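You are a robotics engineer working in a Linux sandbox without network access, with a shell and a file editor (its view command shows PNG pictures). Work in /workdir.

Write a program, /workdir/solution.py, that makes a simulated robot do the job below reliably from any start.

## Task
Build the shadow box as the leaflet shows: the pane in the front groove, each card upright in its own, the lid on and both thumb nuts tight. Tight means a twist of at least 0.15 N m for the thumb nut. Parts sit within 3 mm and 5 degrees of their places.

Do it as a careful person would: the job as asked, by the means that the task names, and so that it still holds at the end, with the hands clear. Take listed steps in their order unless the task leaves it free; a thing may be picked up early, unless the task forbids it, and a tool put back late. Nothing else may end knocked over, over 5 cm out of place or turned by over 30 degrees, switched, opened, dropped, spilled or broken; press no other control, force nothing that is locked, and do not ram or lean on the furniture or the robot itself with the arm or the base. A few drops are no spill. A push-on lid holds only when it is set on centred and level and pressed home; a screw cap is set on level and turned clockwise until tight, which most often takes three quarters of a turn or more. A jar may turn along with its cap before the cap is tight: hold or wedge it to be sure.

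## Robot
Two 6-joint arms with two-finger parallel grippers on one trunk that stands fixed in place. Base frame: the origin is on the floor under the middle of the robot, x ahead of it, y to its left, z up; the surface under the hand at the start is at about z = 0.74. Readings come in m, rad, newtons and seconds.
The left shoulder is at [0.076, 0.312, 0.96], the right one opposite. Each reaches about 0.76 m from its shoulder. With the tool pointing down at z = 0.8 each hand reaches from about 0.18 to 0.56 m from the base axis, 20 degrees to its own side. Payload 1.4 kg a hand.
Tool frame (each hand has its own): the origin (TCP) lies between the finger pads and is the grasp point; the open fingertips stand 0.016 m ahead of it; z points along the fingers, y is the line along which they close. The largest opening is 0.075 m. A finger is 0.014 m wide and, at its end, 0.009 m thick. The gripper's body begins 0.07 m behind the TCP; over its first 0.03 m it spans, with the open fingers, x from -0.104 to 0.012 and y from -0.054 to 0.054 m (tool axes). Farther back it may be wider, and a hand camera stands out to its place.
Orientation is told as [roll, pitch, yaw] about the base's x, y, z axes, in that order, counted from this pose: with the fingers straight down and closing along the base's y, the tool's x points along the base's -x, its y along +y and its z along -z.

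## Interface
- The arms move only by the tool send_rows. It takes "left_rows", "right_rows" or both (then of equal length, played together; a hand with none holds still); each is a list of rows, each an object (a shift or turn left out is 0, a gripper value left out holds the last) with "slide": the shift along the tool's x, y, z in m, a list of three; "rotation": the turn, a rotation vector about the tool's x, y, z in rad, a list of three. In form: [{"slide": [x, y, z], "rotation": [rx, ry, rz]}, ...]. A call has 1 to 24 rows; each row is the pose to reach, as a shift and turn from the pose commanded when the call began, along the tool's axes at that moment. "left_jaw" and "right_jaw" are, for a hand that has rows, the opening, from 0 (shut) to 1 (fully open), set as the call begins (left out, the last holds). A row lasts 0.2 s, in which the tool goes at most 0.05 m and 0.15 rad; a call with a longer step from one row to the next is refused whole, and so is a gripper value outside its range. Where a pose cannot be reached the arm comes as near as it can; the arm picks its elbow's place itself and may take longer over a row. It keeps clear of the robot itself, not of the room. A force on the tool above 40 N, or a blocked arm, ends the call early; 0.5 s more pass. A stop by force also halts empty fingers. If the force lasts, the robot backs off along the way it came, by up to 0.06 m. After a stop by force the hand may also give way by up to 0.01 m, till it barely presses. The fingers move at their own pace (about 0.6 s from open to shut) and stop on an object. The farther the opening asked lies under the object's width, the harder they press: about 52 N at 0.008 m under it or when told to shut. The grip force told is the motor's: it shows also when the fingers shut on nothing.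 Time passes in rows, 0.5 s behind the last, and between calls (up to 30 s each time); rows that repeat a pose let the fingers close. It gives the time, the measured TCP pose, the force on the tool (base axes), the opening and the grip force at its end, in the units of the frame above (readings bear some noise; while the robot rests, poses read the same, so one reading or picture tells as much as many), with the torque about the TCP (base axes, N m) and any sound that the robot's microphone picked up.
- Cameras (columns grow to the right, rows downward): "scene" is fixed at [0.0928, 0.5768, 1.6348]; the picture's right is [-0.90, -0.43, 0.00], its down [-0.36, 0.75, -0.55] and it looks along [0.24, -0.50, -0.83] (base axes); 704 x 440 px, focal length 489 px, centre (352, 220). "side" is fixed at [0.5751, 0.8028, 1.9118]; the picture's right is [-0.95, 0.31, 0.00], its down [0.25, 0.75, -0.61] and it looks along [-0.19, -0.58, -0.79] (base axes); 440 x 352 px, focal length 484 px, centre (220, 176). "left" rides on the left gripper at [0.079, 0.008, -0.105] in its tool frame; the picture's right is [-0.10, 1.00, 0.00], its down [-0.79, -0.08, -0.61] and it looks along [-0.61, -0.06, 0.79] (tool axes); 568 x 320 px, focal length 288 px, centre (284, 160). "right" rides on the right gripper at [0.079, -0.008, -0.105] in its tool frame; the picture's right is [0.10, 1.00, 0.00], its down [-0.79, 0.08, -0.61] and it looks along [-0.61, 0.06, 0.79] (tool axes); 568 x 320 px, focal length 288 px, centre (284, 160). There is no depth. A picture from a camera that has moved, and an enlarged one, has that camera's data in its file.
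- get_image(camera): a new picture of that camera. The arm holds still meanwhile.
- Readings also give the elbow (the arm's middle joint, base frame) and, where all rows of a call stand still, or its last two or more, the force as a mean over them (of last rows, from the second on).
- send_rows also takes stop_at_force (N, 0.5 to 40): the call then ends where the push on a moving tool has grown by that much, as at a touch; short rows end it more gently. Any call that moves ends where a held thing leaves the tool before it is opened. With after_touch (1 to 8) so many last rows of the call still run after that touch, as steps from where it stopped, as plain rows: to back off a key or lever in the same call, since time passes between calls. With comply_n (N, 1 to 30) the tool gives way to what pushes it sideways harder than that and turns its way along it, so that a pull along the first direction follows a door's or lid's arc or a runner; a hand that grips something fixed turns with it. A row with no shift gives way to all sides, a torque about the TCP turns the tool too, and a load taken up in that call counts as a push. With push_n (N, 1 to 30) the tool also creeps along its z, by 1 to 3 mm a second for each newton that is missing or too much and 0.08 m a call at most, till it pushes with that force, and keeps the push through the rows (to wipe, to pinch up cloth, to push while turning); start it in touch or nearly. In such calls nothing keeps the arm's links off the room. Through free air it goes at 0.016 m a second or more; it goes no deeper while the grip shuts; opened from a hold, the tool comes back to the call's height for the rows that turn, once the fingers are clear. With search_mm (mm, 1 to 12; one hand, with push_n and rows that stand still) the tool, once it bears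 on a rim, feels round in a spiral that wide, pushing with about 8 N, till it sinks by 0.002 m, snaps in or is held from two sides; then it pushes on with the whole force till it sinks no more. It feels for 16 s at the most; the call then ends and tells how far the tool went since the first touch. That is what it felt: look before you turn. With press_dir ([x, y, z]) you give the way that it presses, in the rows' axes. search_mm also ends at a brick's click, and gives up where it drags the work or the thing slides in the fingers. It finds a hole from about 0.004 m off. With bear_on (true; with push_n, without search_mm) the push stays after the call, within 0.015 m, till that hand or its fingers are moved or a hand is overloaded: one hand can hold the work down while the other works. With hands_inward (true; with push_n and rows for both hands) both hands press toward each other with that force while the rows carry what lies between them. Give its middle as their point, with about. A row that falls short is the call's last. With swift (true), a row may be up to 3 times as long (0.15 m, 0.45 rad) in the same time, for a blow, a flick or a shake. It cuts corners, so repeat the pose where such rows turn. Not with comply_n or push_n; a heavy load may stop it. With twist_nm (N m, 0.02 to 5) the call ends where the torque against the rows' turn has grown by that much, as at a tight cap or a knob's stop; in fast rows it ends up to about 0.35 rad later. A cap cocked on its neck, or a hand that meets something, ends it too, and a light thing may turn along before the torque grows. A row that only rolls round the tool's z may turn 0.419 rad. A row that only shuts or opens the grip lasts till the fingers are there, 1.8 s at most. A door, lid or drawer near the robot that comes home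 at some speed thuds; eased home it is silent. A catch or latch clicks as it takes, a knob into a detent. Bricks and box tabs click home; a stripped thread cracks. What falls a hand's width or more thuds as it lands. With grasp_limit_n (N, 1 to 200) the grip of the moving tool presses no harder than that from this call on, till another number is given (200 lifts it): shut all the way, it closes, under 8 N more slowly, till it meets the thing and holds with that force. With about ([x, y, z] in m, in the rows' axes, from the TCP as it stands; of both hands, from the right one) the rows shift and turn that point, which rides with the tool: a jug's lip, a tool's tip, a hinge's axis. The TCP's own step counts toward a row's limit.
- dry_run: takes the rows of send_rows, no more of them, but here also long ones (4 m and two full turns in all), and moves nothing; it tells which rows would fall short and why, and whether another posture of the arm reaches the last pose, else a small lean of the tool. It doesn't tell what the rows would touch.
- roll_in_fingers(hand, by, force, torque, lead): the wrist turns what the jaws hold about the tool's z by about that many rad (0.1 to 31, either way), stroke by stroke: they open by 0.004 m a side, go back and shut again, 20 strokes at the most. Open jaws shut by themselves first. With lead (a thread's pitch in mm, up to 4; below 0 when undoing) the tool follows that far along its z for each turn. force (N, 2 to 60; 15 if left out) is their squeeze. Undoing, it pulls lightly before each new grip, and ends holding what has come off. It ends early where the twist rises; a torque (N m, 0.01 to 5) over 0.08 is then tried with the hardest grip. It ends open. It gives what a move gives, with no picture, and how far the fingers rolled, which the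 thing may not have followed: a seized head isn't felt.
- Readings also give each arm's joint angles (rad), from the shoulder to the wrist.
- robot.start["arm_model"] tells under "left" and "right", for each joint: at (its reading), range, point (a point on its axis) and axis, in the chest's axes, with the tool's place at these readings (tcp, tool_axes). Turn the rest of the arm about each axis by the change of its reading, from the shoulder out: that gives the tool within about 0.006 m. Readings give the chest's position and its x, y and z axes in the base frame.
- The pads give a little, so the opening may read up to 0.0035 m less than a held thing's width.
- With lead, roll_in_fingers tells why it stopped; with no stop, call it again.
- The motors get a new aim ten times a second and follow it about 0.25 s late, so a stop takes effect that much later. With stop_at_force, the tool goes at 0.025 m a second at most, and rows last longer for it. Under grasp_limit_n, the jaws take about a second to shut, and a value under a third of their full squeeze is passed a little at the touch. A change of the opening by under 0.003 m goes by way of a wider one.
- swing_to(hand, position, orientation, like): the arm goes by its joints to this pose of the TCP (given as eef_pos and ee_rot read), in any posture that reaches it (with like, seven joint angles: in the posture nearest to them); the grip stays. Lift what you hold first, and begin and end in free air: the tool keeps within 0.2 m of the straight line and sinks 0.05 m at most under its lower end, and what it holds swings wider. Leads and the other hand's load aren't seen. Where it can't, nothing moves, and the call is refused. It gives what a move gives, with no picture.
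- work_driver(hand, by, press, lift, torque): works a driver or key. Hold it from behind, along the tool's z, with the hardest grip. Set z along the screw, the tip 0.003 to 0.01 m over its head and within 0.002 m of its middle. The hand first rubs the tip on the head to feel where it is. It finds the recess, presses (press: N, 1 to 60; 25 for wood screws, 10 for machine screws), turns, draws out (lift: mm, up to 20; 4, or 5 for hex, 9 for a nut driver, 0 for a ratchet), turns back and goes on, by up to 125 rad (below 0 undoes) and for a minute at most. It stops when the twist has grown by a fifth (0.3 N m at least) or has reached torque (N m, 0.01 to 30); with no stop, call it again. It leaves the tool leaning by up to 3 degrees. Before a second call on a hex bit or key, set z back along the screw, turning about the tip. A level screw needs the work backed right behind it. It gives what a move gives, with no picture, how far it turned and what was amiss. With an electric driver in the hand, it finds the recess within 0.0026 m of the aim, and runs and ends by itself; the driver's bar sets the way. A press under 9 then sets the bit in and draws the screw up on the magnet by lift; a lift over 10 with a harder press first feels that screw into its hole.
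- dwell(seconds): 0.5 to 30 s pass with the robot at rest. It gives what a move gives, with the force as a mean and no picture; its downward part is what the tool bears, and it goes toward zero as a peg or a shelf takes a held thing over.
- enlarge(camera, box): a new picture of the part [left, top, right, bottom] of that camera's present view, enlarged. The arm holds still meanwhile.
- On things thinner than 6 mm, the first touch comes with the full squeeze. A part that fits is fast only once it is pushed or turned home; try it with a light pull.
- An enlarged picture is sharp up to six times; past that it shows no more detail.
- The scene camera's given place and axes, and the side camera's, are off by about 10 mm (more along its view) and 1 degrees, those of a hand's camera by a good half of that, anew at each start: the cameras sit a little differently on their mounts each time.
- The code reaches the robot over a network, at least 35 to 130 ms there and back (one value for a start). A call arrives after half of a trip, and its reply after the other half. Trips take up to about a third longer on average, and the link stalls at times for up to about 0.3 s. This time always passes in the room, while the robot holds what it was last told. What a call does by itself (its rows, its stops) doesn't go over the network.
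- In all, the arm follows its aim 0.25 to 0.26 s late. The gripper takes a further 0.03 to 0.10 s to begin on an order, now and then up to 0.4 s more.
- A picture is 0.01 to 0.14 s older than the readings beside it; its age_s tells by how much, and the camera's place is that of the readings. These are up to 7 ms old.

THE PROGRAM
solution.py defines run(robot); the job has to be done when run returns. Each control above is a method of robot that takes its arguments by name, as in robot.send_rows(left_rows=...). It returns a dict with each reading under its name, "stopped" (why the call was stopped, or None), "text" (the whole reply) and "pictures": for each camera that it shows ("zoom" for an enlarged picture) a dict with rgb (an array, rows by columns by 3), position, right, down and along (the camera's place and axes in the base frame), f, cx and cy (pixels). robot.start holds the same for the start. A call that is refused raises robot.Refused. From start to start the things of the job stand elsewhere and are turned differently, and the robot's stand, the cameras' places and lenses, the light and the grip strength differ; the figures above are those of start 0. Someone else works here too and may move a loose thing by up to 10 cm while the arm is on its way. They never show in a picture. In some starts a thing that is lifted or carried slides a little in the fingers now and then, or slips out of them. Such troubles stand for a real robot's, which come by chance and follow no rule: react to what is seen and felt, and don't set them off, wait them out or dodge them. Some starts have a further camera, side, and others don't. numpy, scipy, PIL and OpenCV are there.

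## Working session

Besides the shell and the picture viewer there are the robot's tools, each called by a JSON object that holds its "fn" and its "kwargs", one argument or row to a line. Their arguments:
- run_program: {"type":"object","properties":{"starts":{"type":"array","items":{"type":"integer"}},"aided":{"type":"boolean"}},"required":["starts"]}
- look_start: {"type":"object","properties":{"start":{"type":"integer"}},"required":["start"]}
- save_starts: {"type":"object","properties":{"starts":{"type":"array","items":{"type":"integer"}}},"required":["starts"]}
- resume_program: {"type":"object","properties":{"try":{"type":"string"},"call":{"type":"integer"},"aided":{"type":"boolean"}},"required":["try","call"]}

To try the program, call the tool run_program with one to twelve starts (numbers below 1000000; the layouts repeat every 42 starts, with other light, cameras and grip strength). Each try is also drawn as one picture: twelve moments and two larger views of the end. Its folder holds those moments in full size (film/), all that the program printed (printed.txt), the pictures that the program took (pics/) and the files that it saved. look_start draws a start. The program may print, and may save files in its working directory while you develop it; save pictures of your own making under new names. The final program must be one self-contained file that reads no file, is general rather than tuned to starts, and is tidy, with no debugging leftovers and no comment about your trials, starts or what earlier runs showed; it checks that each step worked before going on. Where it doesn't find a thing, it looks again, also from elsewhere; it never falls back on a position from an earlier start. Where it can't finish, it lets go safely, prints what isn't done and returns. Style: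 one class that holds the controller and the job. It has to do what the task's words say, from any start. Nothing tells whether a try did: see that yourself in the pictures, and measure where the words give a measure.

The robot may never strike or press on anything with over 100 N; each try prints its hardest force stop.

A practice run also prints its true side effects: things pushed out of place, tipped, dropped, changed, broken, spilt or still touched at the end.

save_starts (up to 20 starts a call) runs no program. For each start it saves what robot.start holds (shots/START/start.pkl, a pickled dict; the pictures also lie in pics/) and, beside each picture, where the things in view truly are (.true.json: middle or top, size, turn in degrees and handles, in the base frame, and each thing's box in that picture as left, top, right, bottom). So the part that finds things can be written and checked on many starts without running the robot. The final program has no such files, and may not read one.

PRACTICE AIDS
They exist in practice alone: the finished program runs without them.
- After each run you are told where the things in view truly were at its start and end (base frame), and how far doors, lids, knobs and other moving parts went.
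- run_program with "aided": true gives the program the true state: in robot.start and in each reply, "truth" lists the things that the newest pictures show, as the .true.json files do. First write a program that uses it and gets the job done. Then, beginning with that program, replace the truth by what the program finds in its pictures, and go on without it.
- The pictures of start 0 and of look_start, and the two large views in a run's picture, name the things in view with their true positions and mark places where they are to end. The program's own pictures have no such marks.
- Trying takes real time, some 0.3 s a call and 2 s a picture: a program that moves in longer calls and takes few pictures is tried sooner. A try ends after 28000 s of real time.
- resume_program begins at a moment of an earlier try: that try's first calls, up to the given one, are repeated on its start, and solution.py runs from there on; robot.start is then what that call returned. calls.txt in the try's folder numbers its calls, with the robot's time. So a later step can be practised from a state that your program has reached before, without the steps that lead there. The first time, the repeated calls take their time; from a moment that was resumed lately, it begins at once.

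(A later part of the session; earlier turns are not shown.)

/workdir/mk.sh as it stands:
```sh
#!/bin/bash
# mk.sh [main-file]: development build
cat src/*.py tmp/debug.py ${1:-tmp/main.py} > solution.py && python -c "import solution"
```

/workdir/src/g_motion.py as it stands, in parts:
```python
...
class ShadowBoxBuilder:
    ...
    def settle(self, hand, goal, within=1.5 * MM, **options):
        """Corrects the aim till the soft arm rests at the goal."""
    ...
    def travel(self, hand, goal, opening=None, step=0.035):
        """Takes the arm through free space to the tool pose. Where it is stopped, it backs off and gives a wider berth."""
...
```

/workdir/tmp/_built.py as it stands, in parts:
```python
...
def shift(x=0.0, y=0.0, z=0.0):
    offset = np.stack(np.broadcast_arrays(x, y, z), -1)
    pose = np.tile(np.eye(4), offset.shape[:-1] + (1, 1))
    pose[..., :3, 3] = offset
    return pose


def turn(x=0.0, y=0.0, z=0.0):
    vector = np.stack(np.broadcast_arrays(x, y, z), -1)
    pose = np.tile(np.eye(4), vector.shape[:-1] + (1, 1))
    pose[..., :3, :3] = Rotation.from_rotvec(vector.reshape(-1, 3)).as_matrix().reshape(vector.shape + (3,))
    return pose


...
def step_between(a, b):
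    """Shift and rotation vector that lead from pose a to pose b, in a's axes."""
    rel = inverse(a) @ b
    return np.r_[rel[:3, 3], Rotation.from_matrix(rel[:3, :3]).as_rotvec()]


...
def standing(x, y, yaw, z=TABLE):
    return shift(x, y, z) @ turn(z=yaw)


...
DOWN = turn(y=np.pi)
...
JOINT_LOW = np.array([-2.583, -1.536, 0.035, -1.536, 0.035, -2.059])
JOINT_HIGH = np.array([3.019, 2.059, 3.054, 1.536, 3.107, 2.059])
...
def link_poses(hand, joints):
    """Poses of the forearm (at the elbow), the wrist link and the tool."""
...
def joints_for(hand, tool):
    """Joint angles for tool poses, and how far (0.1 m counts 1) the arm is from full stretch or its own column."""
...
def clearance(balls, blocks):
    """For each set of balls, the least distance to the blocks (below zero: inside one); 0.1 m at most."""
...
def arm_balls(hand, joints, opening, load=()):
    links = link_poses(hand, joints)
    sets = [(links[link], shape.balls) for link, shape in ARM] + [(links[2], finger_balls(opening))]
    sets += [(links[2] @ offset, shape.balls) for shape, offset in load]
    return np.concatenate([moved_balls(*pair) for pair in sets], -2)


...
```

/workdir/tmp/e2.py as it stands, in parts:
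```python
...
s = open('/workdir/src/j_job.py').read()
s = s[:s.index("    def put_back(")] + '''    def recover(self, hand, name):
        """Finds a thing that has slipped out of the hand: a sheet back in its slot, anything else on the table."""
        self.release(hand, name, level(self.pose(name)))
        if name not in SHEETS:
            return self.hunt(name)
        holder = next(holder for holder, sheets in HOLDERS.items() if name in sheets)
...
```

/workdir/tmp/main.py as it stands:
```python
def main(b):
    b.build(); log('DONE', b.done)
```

{"fn": "run_program", "kwargs": {
  "starts": [64,269,266,258],
  "aided": true
}}

```text
start 64: the program ran to its end; ended at 1013 s after 559 calls; force stops 0; side effects: none; picture: runs/038_start64/film.png
truly, at the start (base frame, m): box frame middle [0.413, -0.096, 0.808], turned 102.0 degrees; front pane middle [0.358, -0.313, 0.796], turned -101.0 degrees; snow card middle [0.415, 0.121, 0.796], turned -69.0 degrees; fir card middle [0.405, -0.322, 0.796], turned -101.0 degrees; village card middle [0.37, 0.103, 0.796], turned -69.0 degrees; hill card middle [0.452, -0.331, 0.796], turned -101.0 degrees; mountain card middle [0.46, 0.138, 0.796], turned -69.0 degrees; sky card middle [0.499, -0.34, 0.796], turned -101.0 degrees; backing card middle [0.504, 0.155, 0.796], turned -69.0 degrees; frame lid middle [0.249, 0.122, 0.753], turned -99.0 degrees; thumb nut middle [0.243, -0.312, 0.747], turned 83.0 degrees; thumb nut middle [0.184, -0.269, 0.747], turned 97.0 degrees; ribbon reel middle [0.285, 0.455, 0.749], turned -80.0 degrees; red mailer right inner wall middle [0.293, 0.585, 0.741], turned to -0.0 degrees (shut 90.0, open 0.0); red mailer right wall top middle [0.293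, 0.615, 0.741], turned to -0.0 degrees (shut 90.0, open 0.0); card holder middle [0.428, -0.327, 0.754], turned -101.0 degrees
truly, at the end (base frame, m): box frame middle [0.411, -0.098, 0.808], turned 101.0 degrees; front pane middle [0.452, -0.09, 0.808], turned -80.0 degrees; snow card middle [0.441, -0.093, 0.808], turned -80.0 degrees; fir card middle [0.429, -0.095, 0.808], turned 101.0 degrees; village card middle [0.417, -0.098, 0.808], turned -79.0 degrees; hill card middle [0.405, -0.099, 0.808], turned 101.0 degrees; mountain card middle [0.394, -0.102, 0.808], turned -79.0 degrees; sky card middle [0.382, -0.104, 0.808], turned 101.0 degrees; backing card middle [0.37, -0.107, 0.808], turned -79.0 degrees; frame lid middle [0.411, -0.098, 0.872], turned -80.0 degrees; thumb nut middle [0.426, -0.177, 0.874], turned -95.0 degrees; thumb nut middle [0.184, -0.269, 0.747], turned 97.0 degrees; card holder middle [0.427, -0.327, 0.754], turned -100.0 degrees; card holder middle [0.436, 0.129, 0.754], turned -69.0 degrees; ribbon reel middle [0.285, 0.455, 0.749], turned -80.0 degrees
truly, parts that move: red mailer right inner wall turns from 90 (shut) to 0 (open) degrees: -0 at the start, -0 to -0 on the way, -0 at the end; red mailer right wall top turns from 90 (shut) to 0 (open) degrees: -0 at the start, -0 to -0 on the way, -0 at the end; red mailer right outer wall turns from 90 (shut) to 0 (open) degrees: -0 at the start, -0 to -0 on the way, -0 at the end; red mailer right back ear turns from 90 (shut) to 0 (open) degrees: 0 at the start, 0 to 0 on the way, 0 at the end
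Stopped: the second nut could not be picked up. Not done: second nut.

start 269: the program ran to its end; ended at 1238 s after 615 calls; force stops 0; side effects: none; picture: runs/038_start269/film.png
truly, at the start (base frame, m): box frame middle [0.315, -0.08, 0.808], turned -15.0 degrees; front pane middle [0.397, -0.25, 0.796], turned -97.0 degrees; snow card middle [0.458, 0.183, 0.796], turned -112.0 degrees; fir card middle [0.444, -0.256, 0.796], turned -97.0 degrees; village card middle [0.413, 0.201, 0.796], turned -112.0 degrees; hill card middle [0.492, -0.262, 0.796], turned -97.0 degrees; mountain card middle [0.502, 0.165, 0.796], turned -112.0 degrees; sky card middle [0.54, -0.268, 0.796], turned -97.0 degrees; backing card middle [0.547, 0.147, 0.796], turned -112.0 degrees; frame lid middle [0.259, 0.195, 0.753], turned -66.0 degrees; thumb nut middle [0.26, -0.188, 0.747], turned -169.0 degrees; thumb nut middle [0.23, -0.326, 0.747], turned 127.0 degrees; ribbon reel middle [0.285, 0.505, 0.749], turned -80.0 degrees; red mailer right inner wall middle [0.293, 0.635, 0.741], turned to -0.0 degrees (shut 90.0, open 0.0); red mailer right wall top middle [0.293, 0.665, 0.741], turned to -0.0 degrees (shut 90.0, open 0.0); red mailer right outer wall middle [0.293, 0.696, 0.741], turned to -0.0 degrees (shut 90.0, open 0.0)
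truly, at the end (base frame, m): box frame middle [0.328, -0.08, 0.808], turned -32.0 degrees; front pane middle [0.306, -0.115, 0.808], turned 148.0 degrees; snow card middle [0.312, -0.105, 0.808], turned 148.0 degrees; fir card middle [0.318, -0.095, 0.808], turned -32.0 degrees; village card middle [0.324, -0.085, 0.808], turned 148.0 degrees; hill card middle [0.331, -0.075, 0.808], turned -32.0 degrees; mountain card middle [0.338, -0.065, 0.808], turned -32.0 degrees; sky card middle [0.344, -0.054, 0.808], turned 148.0 degrees; backing card middle [0.35, -0.044, 0.808], turned 148.0 degrees; frame lid middle [0.328, -0.08, 0.872], turned 148.0 degrees; thumb nut middle [0.396, -0.122, 0.874], turned -65.0 degrees; thumb nut middle [0.26, -0.038, 0.874], turned 30.0 degrees; card holder middle [0.481, 0.173, 0.754], turned -112.0 degrees; ribbon reel middle [0.285, 0.505, 0.749], turned -80.0 degrees
truly, parts that move: red mailer right inner wall turns from 90 (shut) to 0 (open) degrees: -0 at the start, -0 to -0 on the way, -0 at the end; red mailer right wall top turns from 90 (shut) to 0 (open) degrees: -0 at the start, -0 to -0 on the way, -0 at the end; red mailer right outer wall turns from 90 (shut) to 0 (open) degrees: -0 at the start, -0 to -0 on the way, -0 at the end

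start 266: the program ran to its end; ended at 1247 s after 717 calls; force stops 0; side effects: none; picture: runs/038_start266/film.png
truly, at the start (base frame, m): box frame middle [0.307, -0.121, 0.808], turned -174.0 degrees; front pane middle [0.326, -0.322, 0.796], turned -75.0 degrees; snow card middle [0.401, 0.145, 0.796], turned -64.0 degrees; fir card middle [0.372, -0.309, 0.796], turned -75.0 degrees; village card middle [0.358, 0.125, 0.796], turned -64.0 degrees; hill card middle [0.418, -0.297, 0.796], turned -75.0 degrees; mountain card middle [0.444, 0.166, 0.796], turned -64.0 degrees; sky card middle [0.465, -0.285, 0.796], turned -75.0 degrees; backing card middle [0.488, 0.187, 0.796], turned -64.0 degrees; frame lid middle [0.239, 0.156, 0.753], turned -88.0 degrees; thumb nut middle [0.188, -0.315, 0.747], turned -5.0 degrees; thumb nut middle [0.24, -0.353, 0.747], turned 78.0 degrees; ribbon reel middle [0.285, 0.455, 0.749], turned -80.0 degrees; red mailer right inner wall middle [0.293, 0.585, 0.741], turned to -0.0 degrees (shut 90.0, open 0.0); red mailer right wall top middle [0.293, 0.615, 0.741], turned to -0.0 degrees (shut 90.0, open 0.0); card holder middle [0.395, -0.303, 0.754], turned -75.0 degrees
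truly, at the end (base frame, m): box frame middle [0.254, -0.053, 0.808], turned 102.0 degrees; front pane middle [0.295, -0.044, 0.808], turned 102.0 degrees; snow card middle [0.284, -0.047, 0.808], turned -78.0 degrees; fir card middle [0.272, -0.049, 0.808], turned 102.0 degrees; village card middle [0.26, -0.052, 0.808], turned -77.0 degrees; hill card middle [0.248, -0.053, 0.808], turned 102.0 degrees; mountain card middle [0.237, -0.058, 0.808], turned -77.0 degrees; sky card middle [0.225, -0.06, 0.808], turned 102.0 degrees; backing card middle [0.213, -0.061, 0.808], turned -78.0 degrees; frame lid middle [0.254, -0.053, 0.872], turned 103.0 degrees; thumb nut middle [0.271, -0.131, 0.874], turned -69.0 degrees; thumb nut middle [0.237, 0.025, 0.874], turned -45.0 degrees; card holder middle [0.421, 0.155, 0.754], turned -63.0 degrees; card holder middle [0.395, -0.303, 0.754], turned -75.0 degrees; ribbon reel middle [0.285, 0.455, 0.749], turned -80.0 degrees
truly, parts that move: red mailer right inner wall turns from 90 (shut) to 0 (open) degrees: -0 at the start, -0 to -0 on the way, -0 at the end; red mailer right wall top turns from 90 (shut) to 0 (open) degrees: -0 at the start, -0 to -0 on the way, -0 at the end

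start 258: the program ran to its end; ended at 1260 s after 671 calls; force stops 0; side effects: none; picture: runs/038_start258/film.png
truly, at the start (base frame, m): box frame middle [0.373, -0.029, 0.808], turned -172.0 degrees; front pane middle [0.402, -0.25, 0.796], turned -82.0 degrees; snow card middle [0.521, 0.164, 0.796], turned -55.0 degrees; fir card middle [0.449, -0.243, 0.796], turned -82.0 degrees; village card middle [0.482, 0.136, 0.796], turned -55.0 degrees; hill card middle [0.497, -0.236, 0.796], turned -82.0 degrees; mountain card middle [0.561, 0.191, 0.796], turned -55.0 degrees; sky card middle [0.544, -0.23, 0.796], turned -82.0 degrees; backing card middle [0.6, 0.219, 0.796], turned -55.0 degrees; frame lid middle [0.318, 0.153, 0.753], turned -93.0 degrees; thumb nut middle [0.284, -0.17, 0.747], turned 110.0 degrees; thumb nut middle [0.338, -0.199, 0.747], turned 77.0 degrees; ribbon reel middle [0.335, 0.505, 0.749], turned -80.0 degrees; card holder middle [0.473, -0.24, 0.754], turned -82.0 degrees; red mailer right inner wall middle [0.343, 0.635, 0.741], turned to -0.0 degrees (shut 90.0, open 0.0); red mailer right wall top middle [0.343, 0.665, 0.741], turned to -0.0 degrees (shut 90.0, open 0.0)
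truly, at the end (base frame, m): box frame middle [0.373, -0.042, 0.808], turned 152.0 degrees; front pane middle [0.393, -0.004, 0.808], turned 152.0 degrees; snow card middle [0.388, -0.016, 0.808], turned -28.0 degrees; fir card middle [0.382, -0.027, 0.808], turned 152.0 degrees; village card middle [0.376, -0.036, 0.808], turned -28.0 degrees; hill card middle [0.371, -0.047, 0.808], turned 152.0 degrees; mountain card middle [0.366, -0.058, 0.808], turned -28.0 degrees; sky card middle [0.36, -0.069, 0.808], turned -28.0 degrees; backing card middle [0.354, -0.079, 0.808], turned -28.0 degrees; frame lid middle [0.373, -0.043, 0.872], turned -28.0 degrees; thumb nut middle [0.444, -0.079, 0.874], turned -163.0 degrees; thumb nut middle [0.302, -0.005, 0.874], turned -178.0 degrees; card holder middle [0.541, 0.177, 0.754], turned -55.0 degrees; ribbon reel middle [0.335, 0.505, 0.749], turned -80.0 degrees
truly, parts that move: red mailer right inner wall turns from 90 (shut) to 0 (open) degrees: -0 at the start, -0 to -0 on the way, -0 at the end; red mailer right wall top turns from 90 (shut) to 0 (open) degrees: -0 at the start, -0 to -0 on the way, -0 at the end
```

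```bash
cd /workdir; awk '/before second nut/{f=1} f' runs/038_start64/log.txt | cut -c1-200 | head -40; for s in 64 269 266 258; do grep -h "SHOVE\|shoved\|REFUSED\|swing_to\|first touch\|HUNT\|grasped False\|out of reach" runs/038_start$s/log.txt | cut -c1-150 | head -16; echo; done
```

```text
497   898s ==  before second nut real 917s cpu 225s
497   898s GRASP second nut right [3 -1 19] tilt 10
498   906s   ! send_rows | right hand out of reach, approached as far as the arm can: row 14 (row 14: the arm would meet the robot's body; short by 0.017 m and 0.035 rad)
499   907s   ! swing_to | 
499   907s     travel r [0.173 -0.271 0.816] left [-16.7 -3.0 -5.9] room 0.03 free 12 w 44.1
500   907s   find second nut [500] share 0.00 n 0 [0.0 0.0 0.0][0.0 0.0 0.0] 0.0s
500   907s   find second nut [500] share 0.00 n 0 [-41.2 -38.8 0.3][0.0 0.0 0.0] 0.0s
500   907s   find second nut [500] share 0.00 n 0 [-140.0 -131.9 -1.0][-0.2 0.3 -0.0] 0.0s
500   907s   find second nut [500] share 0.00 n 0 [-140.0 -131.9 -1.0][-0.2 0.3 -0.0] 0.0s
500   907s   SEEK second nut False
500   907s HUNT second nut
501   911s     travel r [0.218 -0.246 0.918] left [-0.3 0.4 -0.7] room 0.22 free 56 w 75.0
503   912s   find second nut [503] share 0.64 n 58 [-5.5 0.9 -0.6][-0.2 0.2 1.6] 0.2s
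503   912s   find second nut [503] share 0.65 n 58 [-5.3 1.2 0.4][-0.2 0.2 1.6] 0.0s
503   912s   SEEK second nut True
504   916s   ! send_rows | right hand out of reach, approached as far as the arm can: row 13 (row 13: the arm would meet the robot's body; short by 0.026 m and 0.087 rad)
504   916s REFUSED it found no way there; nothing moved
506   920s   ! send_rows | right hand out of reach, approached as far as the arm can: row 3 (row 3: the arm would meet the robot's body; short by 0.025 m and 0.087 rad)
507   921s   ! swing_to | 
509   924s   ! send_rows | right hand out of reach, approached as far as the arm can: row 3 (row 3: the arm would meet the robot's body; short by 0.026 m and 0.087 rad)
510   925s   ! swing_to | 
511   926s TRAVEL FAILED r [0.168 -0.271 0.816] left [-95.6 -7.3 -13.1] room -0.01 free 40 w 44.0
511   926s   grasped False w 44.0
511   926s GRASP second nut right [3 -1 19] tilt 10
512   931s   ! send_rows | right hand out of reach, approached as far as the arm can: row 3 (row 3: the arm would meet the robot's body; short by 0.031 m and 0.087 rad)
513   932s   ! swing_to | 
515   935s   ! send_rows | right hand out of reach, approached as far as the arm can: row 3 (row 3: the arm would meet the robot's body; short by 0.028 m and 0.087 rad)
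516   936s   ! swing_to | 
518   940s   ! send_rows | right hand out of reach, approached as far as the arm can: row 3 (row 3: the arm would meet the robot's body; short by 0.027 m and 0.087 rad)
519   940s   ! swing_to | 
520   942s TRAVEL FAILED r [0.168 -0.271 0.816] left [-95.2 -5.7 -13.9] room -0.01 free 41 w 44.0
520   942s   grasped False w 44.0
520   942s GRASP second nut right [3 -1 19] tilt 10
521   946s   ! send_rows | right hand out of reach, approached as far as the arm can: row 3 (row 3: the arm would meet the robot's body; short by 0.024 m and 0.07 rad)
522   947s   ! swing_to | 
524   951s   ! send_rows | right hand out of reach, approached as far as the arm can: row 3 (row 3: the arm would meet the robot's body; short by 0.027 m and 0.087 rad)
525   952s   ! swing_to | 
527   956s   ! send_rows | right hand out of reach, approached as far as the arm can: row 3 (row 3: the arm would meet the robot's body; short by 0.03 m and 0.105 rad)
528   956s   ! swing_to | 
529   958s TRAVEL FAILED r [0.168 -0.271 0.816] left [-94.0 -6.2 -14.0] room -0.01 free 41 w 44.0
273   453s HUNT pane holder
304   498s SHOVE lid [39.3 7.5 0.0][0.0 0.0 0.0]
316   521s   shoved, off [-1.7 1.8 1.6][0.9 0.4 -0.0] err [-1.6 -5.2 1.6] -1.9 tilt 0
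363   589s HUNT first nut
390   658s   ! send_rows | the right tool went since the first touch: [-0.0001, -0.0027, -0.0056]
391   659s   ! swing_to | 
498   906s   ! send_rows | right hand out of reach, approached as far as the arm can: row 14 (row 14: the arm would meet the robot's body; short by 0.
499   907s   ! swing_to | 
500   907s HUNT second nut
504   916s   ! send_rows | right hand out of reach, approached as far as the arm can: row 13 (row 13: the arm would meet the robot's body; short by 0.
504   916s REFUSED it found no way there; nothing moved
506   920s   ! send_rows | right hand out of reach, approached as far as the arm can: row 3 (row 3: the arm would meet the robot's body; short by 0.02
507   921s   ! swing_to | 
509   924s   ! send_rows | right hand out of reach, approached as far as the arm can: row 3 (row 3: the arm would meet the robot's body; short by 0.02
510   925s   ! swing_to | 
511   926s   grasped False w 44.0

 45    63s SHOVE box [6.9 -1.0 0.0][0.0 0.0 -16.5]
 60   127s   shoved, off [5.8 3.4 2.3][0.3 0.5 -0.1] err [-3.0 1.6 4.3] 0.9 tilt 0
296   498s SHOVE lid [-17.0 -36.2 0.0][0.0 0.0 40.1]
307   526s   shoved, off [-2.3 0.7 5.1][0.4 1.4 0.1] err [-7.9 4.4 2.1] 1.3 tilt 2
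364   630s   ! send_rows | the right tool went since the first touch: [0.0001, -0.0003, -0.0024]
365   631s   ! swing_to | 
385   674s   ! send_rows | the right tool went since the first touch: [-0.0003, -0.0001, -0.003]
386   675s   ! swing_to | 

 45    70s SHOVE box [46.1 -83.8 0.0][0.0 0.0 -82.2]
 61   141s   shoved, off [-7.4 -1.1 3.0][0.2 -0.6 -0.4] err [6.3 3.6 5.0] 0.6 tilt 0
311   504s SHOVE lid [77.6 -44.4 0.0][0.0 0.0 -40.1]
323   528s   shoved, off [-3.5 -1.6 0.4][0.8 0.9 0.5] err [0.5 3.5 0.4] 0.6 tilt 0
477   716s   ! send_rows | the right tool went since the first touch: [-0.0001, -0.0003, -0.0032]
478   717s   ! swing_to | 
593   969s HUNT second nut

 45    60s SHOVE box [-0.7 23.0 0.0][0.0 0.0 -37.5]
 60   120s   shoved, off [6.4 -3.8 1.8][-0.1 -0.5 0.3] err [3.7 -9.8 3.8] -0.7 tilt 0
280   459s HUNT pane holder
311   526s SHOVE lid [39.9 2.6 0.0][0.0 0.0 0.0]
314   536s   grasped False w 43.8
314   536s   shoved, off [-0.1 -3.1 -0.9][0.3 0.5 -0.2] err [2.4 -12.1 -0.9] -0.8 tilt 0
316   538s   grasped False w 43.8
419   684s   ! send_rows | the right tool went since the first touch: [-0.0004, -0.0003, -0.0031]
420   685s   ! swing_to | 
524   928s SHOVE second nut [-0.3 -40.0 0.0][0.0 0.0 0.0]
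537   952s   shoved, off [-0.1 -1.4 -0.6][0.0 0.1 -1.3] err [-0.7 -6.9 -0.6] 68.1 tilt 0
```

```bash
cd /workdir; cat > tmp/x2.py <<'E'
def main(b):
    hand = 'right'; rng = np.random.default_rng(0); out = []
    b.unseen = []
    spot = standing(0.30, -0.27, 0, 1.0) @ DOWN
    b.travel(hand, spot, 0.044); b.settle(hand, spot); b.travel('left', standing(0.3, 0.4, 0, 1.05) @ DOWN)
    origin = link_poses(hand, b.aim[hand])[2]
    while len(out) < 900:
        x, y, z, yaw, tilt = rng.uniform((0.17, -0.38, 0.756, -2.2, -0.3), (0.26, -0.1, 0.93, 2.2, 0.45))
        tool = standing(x, y, yaw, z) @ DOWN @ turn(y=tilt)
        joints, room = joints_for(hand, tool)
        if np.minimum(joints - JOINT_LOW, JOINT_HIGH - joints).min() < 0.03: continue
        c = clearance(arm_balls(hand, joints, 0.044), b.room[1:2])
        if not (-0.025 < min(c, room / 10 - 0.005) < 0.03): continue
        steps = [step_between(origin, p) for p in (shift(0.1) @ tool, tool)]
        r = TAP.r.dry_run(right_rows=[{'slide': s[:3].tolist(), 'rotation': s[3:].tolist()} for s in steps])
        out.append((tool, r['text']))
    pickle.dump(out, open('dry.pkl', 'wb'))
    print('\n'.join(t[:300] for _, t in out[:5]))
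E
./mk.sh tmp/x2.py
```

```text
(no output)
```

{"fn": "run_program", "kwargs": {
  "starts": [64],
  "aided": true
}}

```text
start 64: the program ran to its end; ended at 42 s after 903 calls; force stops 0; side effects: none; picture: runs/039_start64/film.png
truly, at the start (base frame, m): box frame middle [0.413, -0.096, 0.808], turned 102.0 degrees; front pane middle [0.358, -0.313, 0.796], turned -101.0 degrees; snow card middle [0.415, 0.121, 0.796], turned -69.0 degrees; fir card middle [0.405, -0.322, 0.796], turned -101.0 degrees; village card middle [0.37, 0.103, 0.796], turned -69.0 degrees; hill card middle [0.452, -0.331, 0.796], turned -101.0 degrees; mountain card middle [0.46, 0.138, 0.796], turned -69.0 degrees; sky card middle [0.499, -0.34, 0.796], turned -101.0 degrees; backing card middle [0.504, 0.155, 0.796], turned -69.0 degrees; frame lid middle [0.249, 0.122, 0.753], turned -99.0 degrees; thumb nut middle [0.243, -0.312, 0.747], turned 83.0 degrees; thumb nut middle [0.184, -0.269, 0.747], turned 97.0 degrees; ribbon reel middle [0.285, 0.455, 0.749], turned -80.0 degrees; red mailer right inner wall middle [0.293, 0.585, 0.741], turned to -0.0 degrees (shut 90.0, open 0.0); red mailer right wall top middle [0.293, 0.615, 0.741], turned to -0.0 degrees (shut 90.0, open 0.0); card holder middle [0.428, -0.327, 0.754], turned -101.0 degrees
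truly, at the end (base frame, m): box frame middle [0.413, -0.096, 0.808], turned 102.0 degrees; front pane middle [0.358, -0.313, 0.796], turned -101.0 degrees; snow card middle [0.415, 0.121, 0.796], turned -69.0 degrees; fir card middle [0.405, -0.322, 0.796], turned -101.0 degrees; village card middle [0.37, 0.103, 0.796], turned -69.0 degrees; hill card middle [0.452, -0.331, 0.796], turned -101.0 degrees; mountain card middle [0.46, 0.138, 0.796], turned -69.0 degrees; sky card middle [0.499, -0.34, 0.796], turned -101.0 degrees; backing card middle [0.504, 0.155, 0.796], turned -69.0 degrees; frame lid middle [0.249, 0.122, 0.753], turned -99.0 degrees; thumb nut middle [0.243, -0.312, 0.747], turned 83.0 degrees; thumb nut middle [0.184, -0.269, 0.747], turned 97.0 degrees; ribbon reel middle [0.285, 0.455, 0.749], turned -80.0 degrees; card holder middle [0.428, -0.327, 0.754], turned -101.0 degrees; red mailer right inner wall middle [0.293, 0.585, 0.741], turned to -0.0 degrees (shut 90.0, open 0.0); red mailer right wall top middle [0.293, 0.615, 0.741], turned to -0.0 degrees (shut 90.0, open 0.0)
truly, parts that move: red mailer right inner wall turns from 90 (shut) to 0 (open) degrees: -0 at the start, -0 to -0 on the way, -0 at the end; red mailer right wall top turns from 90 (shut) to 0 (open) degrees: -0 at the start, -0 to -0 on the way, -0 at the end
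right hand would fall short: row 2 (row 2: the arm would meet the robot's body; short by 0.008 m and 0.0 rad; no clear posture reaches the last pose from here)
right hand would fall short: row 2 (row 2: the arm would meet the robot's body; short by 0.018 m and 0.0 rad; no clear posture reaches the last pose from here; it does with the tool turned by [0.209, 0.157, -0.035] rad about the base axes)
every row is in reach
every row is in reach
every row is in reach
```

```bash
cd /workdir; wc -l src/*.py; cat mk.sh; cat src/a_head.py src/b_arm.py
```

```text
  100 src/a_head.py
   49 src/b_arm.py
  101 src/c_shapes.py
  120 src/d_parts.py
   44 src/d_zgrips.py
  225 src/e_vision.py
   77 src/f_space.py
  233 src/g_motion.py
  278 src/h_sight.py
  137 src/i_plan.py
  424 src/j_job.py
 1788 total
#!/bin/bash
# mk.sh [main-file]: development build
cat src/*.py tmp/debug.py ${1:-tmp/main.py} > solution.py && python -c "import solution"
"""Builds the shadow box: eight sheets from back to front, the lid, two thumb nuts.

Things are found by fitting the edges of their known shapes to the pictures: roughly in
the fixed camera, then closely in the hand cameras, relative to the fingers.
"""
import itertools
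from contextlib import suppress
from types import SimpleNamespace

import cv2
import numpy as np
from scipy.optimize import least_squares, linear_sum_assignment
from scipy.sparse.csgraph import dijkstra
from scipy.spatial import ConvexHull
from scipy.spatial.transform import Rotation

MM = 0.001
DEG = np.pi / 180
TABLE = 0.74


# ---------------------------------------------------------------- poses (4 x 4 matrices)

def shift(x=0.0, y=0.0, z=0.0):
    offset = np.stack(np.broadcast_arrays(x, y, z), -1)
    pose = np.tile(np.eye(4), offset.shape[:-1] + (1, 1))
    pose[..., :3, 3] = offset
    return pose


def turn(x=0.0, y=0.0, z=0.0):
    vector = np.stack(np.broadcast_arrays(x, y, z), -1)
    pose = np.tile(np.eye(4), vector.shape[:-1] + (1, 1))
    pose[..., :3, :3] = Rotation.from_rotvec(vector.reshape(-1, 3)).as_matrix().reshape(vector.shape + (3,))
    return pose


def inverse(pose):
    back = pose.copy()
    back[..., :3, :3] = np.swapaxes(pose[..., :3, :3], -1, -2)
    back[..., :3, 3:] = -back[..., :3, :3] @ pose[..., :3, 3:]
    return back


def apply(pose, points):
    moved = np.asarray(points) @ np.swapaxes(pose[..., :3, :3], -1, -2)
    return moved + (pose[..., None, :3, 3] if pose.ndim > 2 else pose[:3, 3])


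def step_pose(step):
    return shift(*step[:3]) @ turn(*step[3:])


def step_between(a, b):
    """Shift and rotation vector that lead from pose a to pose b, in a's axes."""
    rel = inverse(a) @ b
    return np.r_[rel[:3, 3], Rotation.from_matrix(rel[:3, :3]).as_rotvec()]


def along(a, b, shares):
    """Poses on the straight way from a to b."""
    step = np.multiply.outer(step_between(a, b), shares)
    return a @ shift(*step[:3]) @ turn(*step[3:])


def gap(a, b):
    step = step_between(a, b)
    return np.linalg.norm(step[:3]), np.linalg.norm(step[3:])


def close(a, b):
    distance, angle = gap(a, b)
    return distance < 0.022 and angle < 0.2


def standing(x, y, yaw, z=TABLE):
    return shift(x, y, z) @ turn(z=yaw)


def yaw_of(pose):
    return np.arctan2(pose[..., 1, 0], pose[..., 0, 0])


def level(pose):
    return standing(pose[0, 3], pose[1, 3], yaw_of(pose))


def wrap(angle, period=2 * np.pi):
    return (angle + period / 2) % period - period / 2


def grid(*axes):
    return np.stack(np.meshgrid(*axes, indexing='ij'), -1).reshape(-1, len(axes))


SAME = np.eye(4)
DOWN = turn(y=np.pi)
FACINGS = turn(z=np.array([0, np.pi]))


# ---------------------------------------------------------------- the arms

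SIDE = {'left': -1, 'right': 1}
OTHER = {'left': 'right', 'right': 'left'}
JOINT_LOW = np.array([-2.583, -1.536, 0.035, -1.536, 0.035, -2.059])
JOINT_HIGH = np.array([3.019, 2.059, 3.054, 1.536, 3.107, 2.059])
UPPER_ARM, FOREARM, WRIST_LINK = 0.264, np.hypot(0.06, 0.245), 0.074
FOREARM_BEND = np.arctan2(0.06, 0.245)
WRIST_TO_TCP = shift(0.044, 0, 0.1663)
CAMERA_POINT = np.array([0.079, 0, -0.105, 1])


def shoulder(hand):
    return shift(0.06, -0.3 * SIDE[hand], 0.96)


def within_range(motors):
    return np.clip(motors, JOINT_LOW + 0.004, JOINT_HIGH - 0.004)


def link_poses(hand, joints):
    """Poses of the forearm (at the elbow), the wrist link and the tool."""
    q, side = np.moveaxis(np.asarray(joints), -1, 0), SIDE[hand]
    elbow = shoulder(hand) @ turn(z=side * q[0]) @ shift(0.02) @ turn(y=q[1]) @ shift(z=UPPER_ARM) @ turn(y=q[2])
    wrist = elbow @ shift(-0.06, 0, 0.245) @ turn(y=q[3])
    tool = wrist @ shift(z=WRIST_LINK) @ turn(x=side * (q[4] - np.pi / 2)) @ turn(z=side * q[5]) @ WRIST_TO_TCP
    return elbow, wrist, tool


def joints_for(hand, tool):
    """Joint angles for tool poses, and how far (0.1 m counts 1) the arm is from full stretch or its own column."""
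    side, rows = SIDE[hand], np.moveaxis(tool[..., :3, :], -2, 0)
    x, y, z = (row @ inverse(WRIST_TO_TCP)[:, 3] - at for row, at in zip(rows, shoulder(hand)[:3, 3]))
    bearing = np.arctan2(y, x)
    cos, sin = np.cos(bearing)[..., None], np.sin(bearing)[..., None]
    outward, across = cos * rows[0] + sin * rows[1], cos * rows[1] - sin * rows[0]
    pitch = np.arctan2(outward[..., 2], rows[2][..., 2]) % (2 * np.pi)
    swing = np.arcsin(np.clip(-across[..., 2], -1, 1))
    roll = np.arctan2(across[..., 0], across[..., 1])
    out, up = np.hypot(x, y) - 0.02 - WRIST_LINK * np.sin(pitch), z - WRIST_LINK * np.cos(pitch)
    span = np.hypot(out, up)
    bend = np.arccos(np.clip((span ** 2 - UPPER_ARM ** 2 - FOREARM ** 2) / (2 * UPPER_ARM * FOREARM), -1, 1))
    lift = np.arctan2(out, up) - np.arctan2(FOREARM * np.sin(bend), UPPER_ARM + FOREARM * np.cos(bend))
    bend = bend + FOREARM_BEND
    joints = np.stack([side * bearing, lift, bend, pitch - lift - bend, np.pi / 2 + side * swing, side * roll], -1)
    off_column = np.hypot(*(row @ CAMERA_POINT - at for row, at in zip(rows[:2], shoulder(hand)[:2, 3]))) - 0.075
    return joints, 10 * np.minimum(UPPER_ARM + FOREARM - span, off_column)
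```

```bash
cd /workdir; cat src/i_plan.py
```

```text
    # ------------------------------------------------------------ planning

    def ease(self, hand, poses, moves, grips):
        """For each pose of a thing and each grip, the least room that the arm has, and leaves the other, in these moves."""
        tools = [(poses @ move)[..., None, :, :] @ grips for move in moves]
        wrist = tools[-1][..., :2, :] @ inverse(WRIST_TO_TCP)[:, 3]
        apart = np.linalg.norm(wrist - shoulder(OTHER[hand])[:2, 3], axis=-1)
        return np.min([np.clip(2.5 * (apart - 0.27), 0.04, AMPLE), *(self.reach(hand, tool)[1] for tool in tools)], axis=0)

    def pick_merits(self, hand, name):
        """How well each grip suits for taking the thing when its turn has come, the box aside."""
        kind, pose = KINDS[name], self.pose(name)
        tools, trunk = pose @ kind.grips, self.room[1:2]
        joints = joints_for(hand, tools)[0]
        balls, as_read = (arm_balls(hand, angles, kind.opening) for angles in (joints, joints - self.offsets[hand]))
        things = blocks_of(self.placed(['leaflet', *self.family('box'), *STEPS[:STEPS.index(name) + 1]]))
        merits = np.min([self.ease(hand, pose, LIFT, kind.grips), 20 * clearance(balls, things),
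                         10 * clearance(balls, self.fixtures()[2:]) - 0.04, 8 * clearance(as_read, trunk) + 0.05,
                         12 * clearance(as_read[:, -len(finger_balls(0)):], trunk) - 0.1], axis=0)
        eyes = (shift(z=HOVER) @ tools @ self.mount[hand])[:, :3, 3]
        return merits + 0.05 * in_sight(eyes, pose[None, :3, 3], trunk)

    def merits(self, hand, name, boxes, picks):
        """For each pose of the box, seat and grip: how well the hand can bring the thing to that seat."""
        kind, usable = KINDS[name], np.flatnonzero(picks > min(0.02, picks.max() - 0.1))
        balls = arm_balls(hand, joints_for(hand, self.pose(name) @ kind.grips[usable])[0], kind.opening)
        balls = balls[:, (balls[..., 2] - balls[..., 3] < TABLE + STUD_TOP * MM + 0.02).any(0)]
        apart = np.array([clearance(balls, [(box, *BOX_BOUNDS)]) for box in boxes])
        taking = np.minimum(picks[usable], 20 * apart + 0.05)
        seats = boxes[:, None] @ kind.seats
        if name in NUTS:
            by_tilt = self.ease(hand, seats, kind.moves, kind.grips[:len(NUT_TILTS)])
            placing = np.minimum(by_tilt, by_tilt[..., :1])[..., usable % len(NUT_TILTS)]
        else:
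            placing = self.ease(hand, seats, kind.moves, kind.grips[usable])
        merits = np.full((len(boxes), len(kind.seats), len(picks)), -1.0, np.float32)
        merits[..., usable] = np.minimum(placing, taking[:, None]) - self.awkward[hand, name][usable]
        return merits

    def options(self, name):
        """For each hand, seat and grip: how well the thing can be brought to its place as things stand."""
        return np.array([self.merits(hand, name, self.pose('box')[None], self.pick_merits(hand, name))[0] for hand in SIDE])

    def prospects(self, name):
        """The options for the seats that are open to a thing, and those seats. A nut leaves the other a stud that suits."""
        table, seats = self.options(name), KINDS[name].seats
        if name not in NUTS:
            return table, seats
        ends = seats[:, 0, 3] > 0
        if name == NUTS[0]:
            second = self.options(NUTS[1])
            end = max((False, True), key=lambda e: min(table[:, ends == e].max(), second[:, ends != e].max() + 0.02))
        else:
            end = self.things[NUTS[0]].offset[0, 3] < 0
        return table[:, ends == end], seats[ends == end]

    def choose(self, name):
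        """The best hand and grip for a thing, and the seats open to it."""
        table, seats = self.prospects(name)
        if table.max() < -0.25:
            raise Stuck(f'the {name} or its place is out of reach')
        hand, _, grip = np.unravel_index(table.argmax(), table.shape)
        return list(SIDE)[hand], KINDS[name].grips[grip], seats

    def box_merits(self, boxes):
        """How well all that is still to be done can be done with the box at these poses."""
        tasks = {}
        for name in STEPS[len(self.done):]:
            picks = {hand: self.pick_merits(hand, name) for hand in SIDE}
            short = max(EASY + 0.05 - max(map(np.max, picks.values())), 0)
            best = np.max([self.merits(hand, name, boxes, picks[hand] + short).max(2) for hand in SIDE], axis=0)
            tasks[name] = best.reshape(len(boxes), 2, -1).max(2)
        nuts = [tasks.pop(name) for name in NUTS if name in tasks]
        merits = [task.max(1) for task in tasks.values()] + [np.minimum(nuts[0], nuts[-1][:, ::-1]).max(1)]
        return 0.8 * np.min(merits, axis=0) + 0.2 * np.mean(merits, axis=0)

    def holder_merits(self, name, poses):
        """How well the farthest sheet can be lifted from the holder at these poses."""
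        sheet = [sheet for sheet in HOLDERS[name] if self.things[sheet].on == name][-1]
        kind, places = KINDS[sheet], poses @ self.things[sheet].offset
        return np.max([(self.ease(hand, places, LIFT, kind.grips) - kind.awkward).max(1) for hand in SIDE], axis=0) + 0.05

    def part_merits(self, name, poses):
        """How well the lid or a nut can be brought to its place from these poses on the table."""
        start, merits = self.pose(name), []
        for pose in poses:
            self.put(name, pose)
            merits.append(self.prospects(name)[0].max())
        self.put(name, start)
        return np.array(merits)

    def plan_shove(self, name, targets, merits_of):
        """The hand, grip and target with which sliding a thing over the table gains the most; None if it gains nothing."""
        kind, start, blocks = KINDS[name], level(self.pose(name)), self.obstacles(self.family(name))[1:]
        points = np.vstack([apply(offset, shape.points) for shape, offset in self.parts(name)])
        outline = np.c_[points, np.zeros(len(points))][spread_out(points * [1, 1, 0.2], 150)]
        margin = min(12 * MM, clearance(moved_balls(start, outline), blocks) - 2 * MM)
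        there = moved_balls(targets, outline)
        targets = targets[(clearance(there, blocks) > margin) & (there[..., 0].min(1) > self.table_edge - 0.01)]
        effort = np.linalg.norm(targets[:, :3, 3] - start[:3, 3], axis=1) + 0.06 * abs(wrap(yaw_of(targets) - yaw_of(start)))
        gains = merits_of(targets) - merits_of(start[None]) - 0.15 * effort
        for index in np.argsort(-gains)[:(gains > 0.01).sum()]:
            way = along(start, targets[index], np.linspace(0, 1, 12))
            if clearance(moved_balls(way, outline), blocks).min() < margin:
                continue
            options = []
            for hand in self.free_hands():
                merits = np.minimum(self.ease(hand, way, LIFT[:1], kind.grips).min(0),
                                    self.ease(hand, start, LIFT, kind.grips)) - self.awkward[hand, name]
                for grip in np.argsort(-merits)[:min((merits > 0.03).sum(), 6)]:
                    joints = joints_for(hand, way @ kind.grips[grip])[0]
                    if abs(np.diff(joints, axis=0)).max() < 0.5 and clearance(arm_balls(hand, joints, kind.opening), blocks).min() > 0.01:
                        options.append((merits[grip], hand, grip))
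            if options:
                _, hand, grip = max(options)
                return hand, kind.grips[grip], targets[index]
        return None

    def plan_box(self, name):
        if not self.done and self.box_merits(self.pose(name)[None])[0] < EASY:
            places = grid(np.arange(0.26, 0.47, 0.02), np.arange(-0.18, 0.11, 0.02), np.arange(0, 360, 15) * DEG)
            return self.plan_shove(name, standing(*places.T), self.box_merits)
        return None

    def plan_part(self, name):
        if name not in SHEETS and self.part_merits(name, [self.pose(name)])[0] < 0.02:
            targets = self.poses_near(level(self.pose(name)), 0.16, 0.04, np.unique(np.array([-0.7, 0, 0.7]) * (name == 'lid')))
            return self.plan_shove(name, targets, lambda poses: self.part_merits(name, poses))
        return None

    def plan_holder(self, name):
        if self.family(name)[1:] and self.holder_merits(name, self.pose(name)[None])[0] < (0.03 if self.done else EASY):
            targets = self.poses_near(self.homes[name], 0.044, 5.5 * MM, np.linspace(-25, 25, 11) * DEG)
            targets = targets[np.linalg.norm(targets[:, :3, 3] - self.homes[name][:3, 3], axis=1) < 44.5 * MM]
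            return self.plan_shove(name, targets, lambda poses: self.holder_merits(name, poses))
        return None
```

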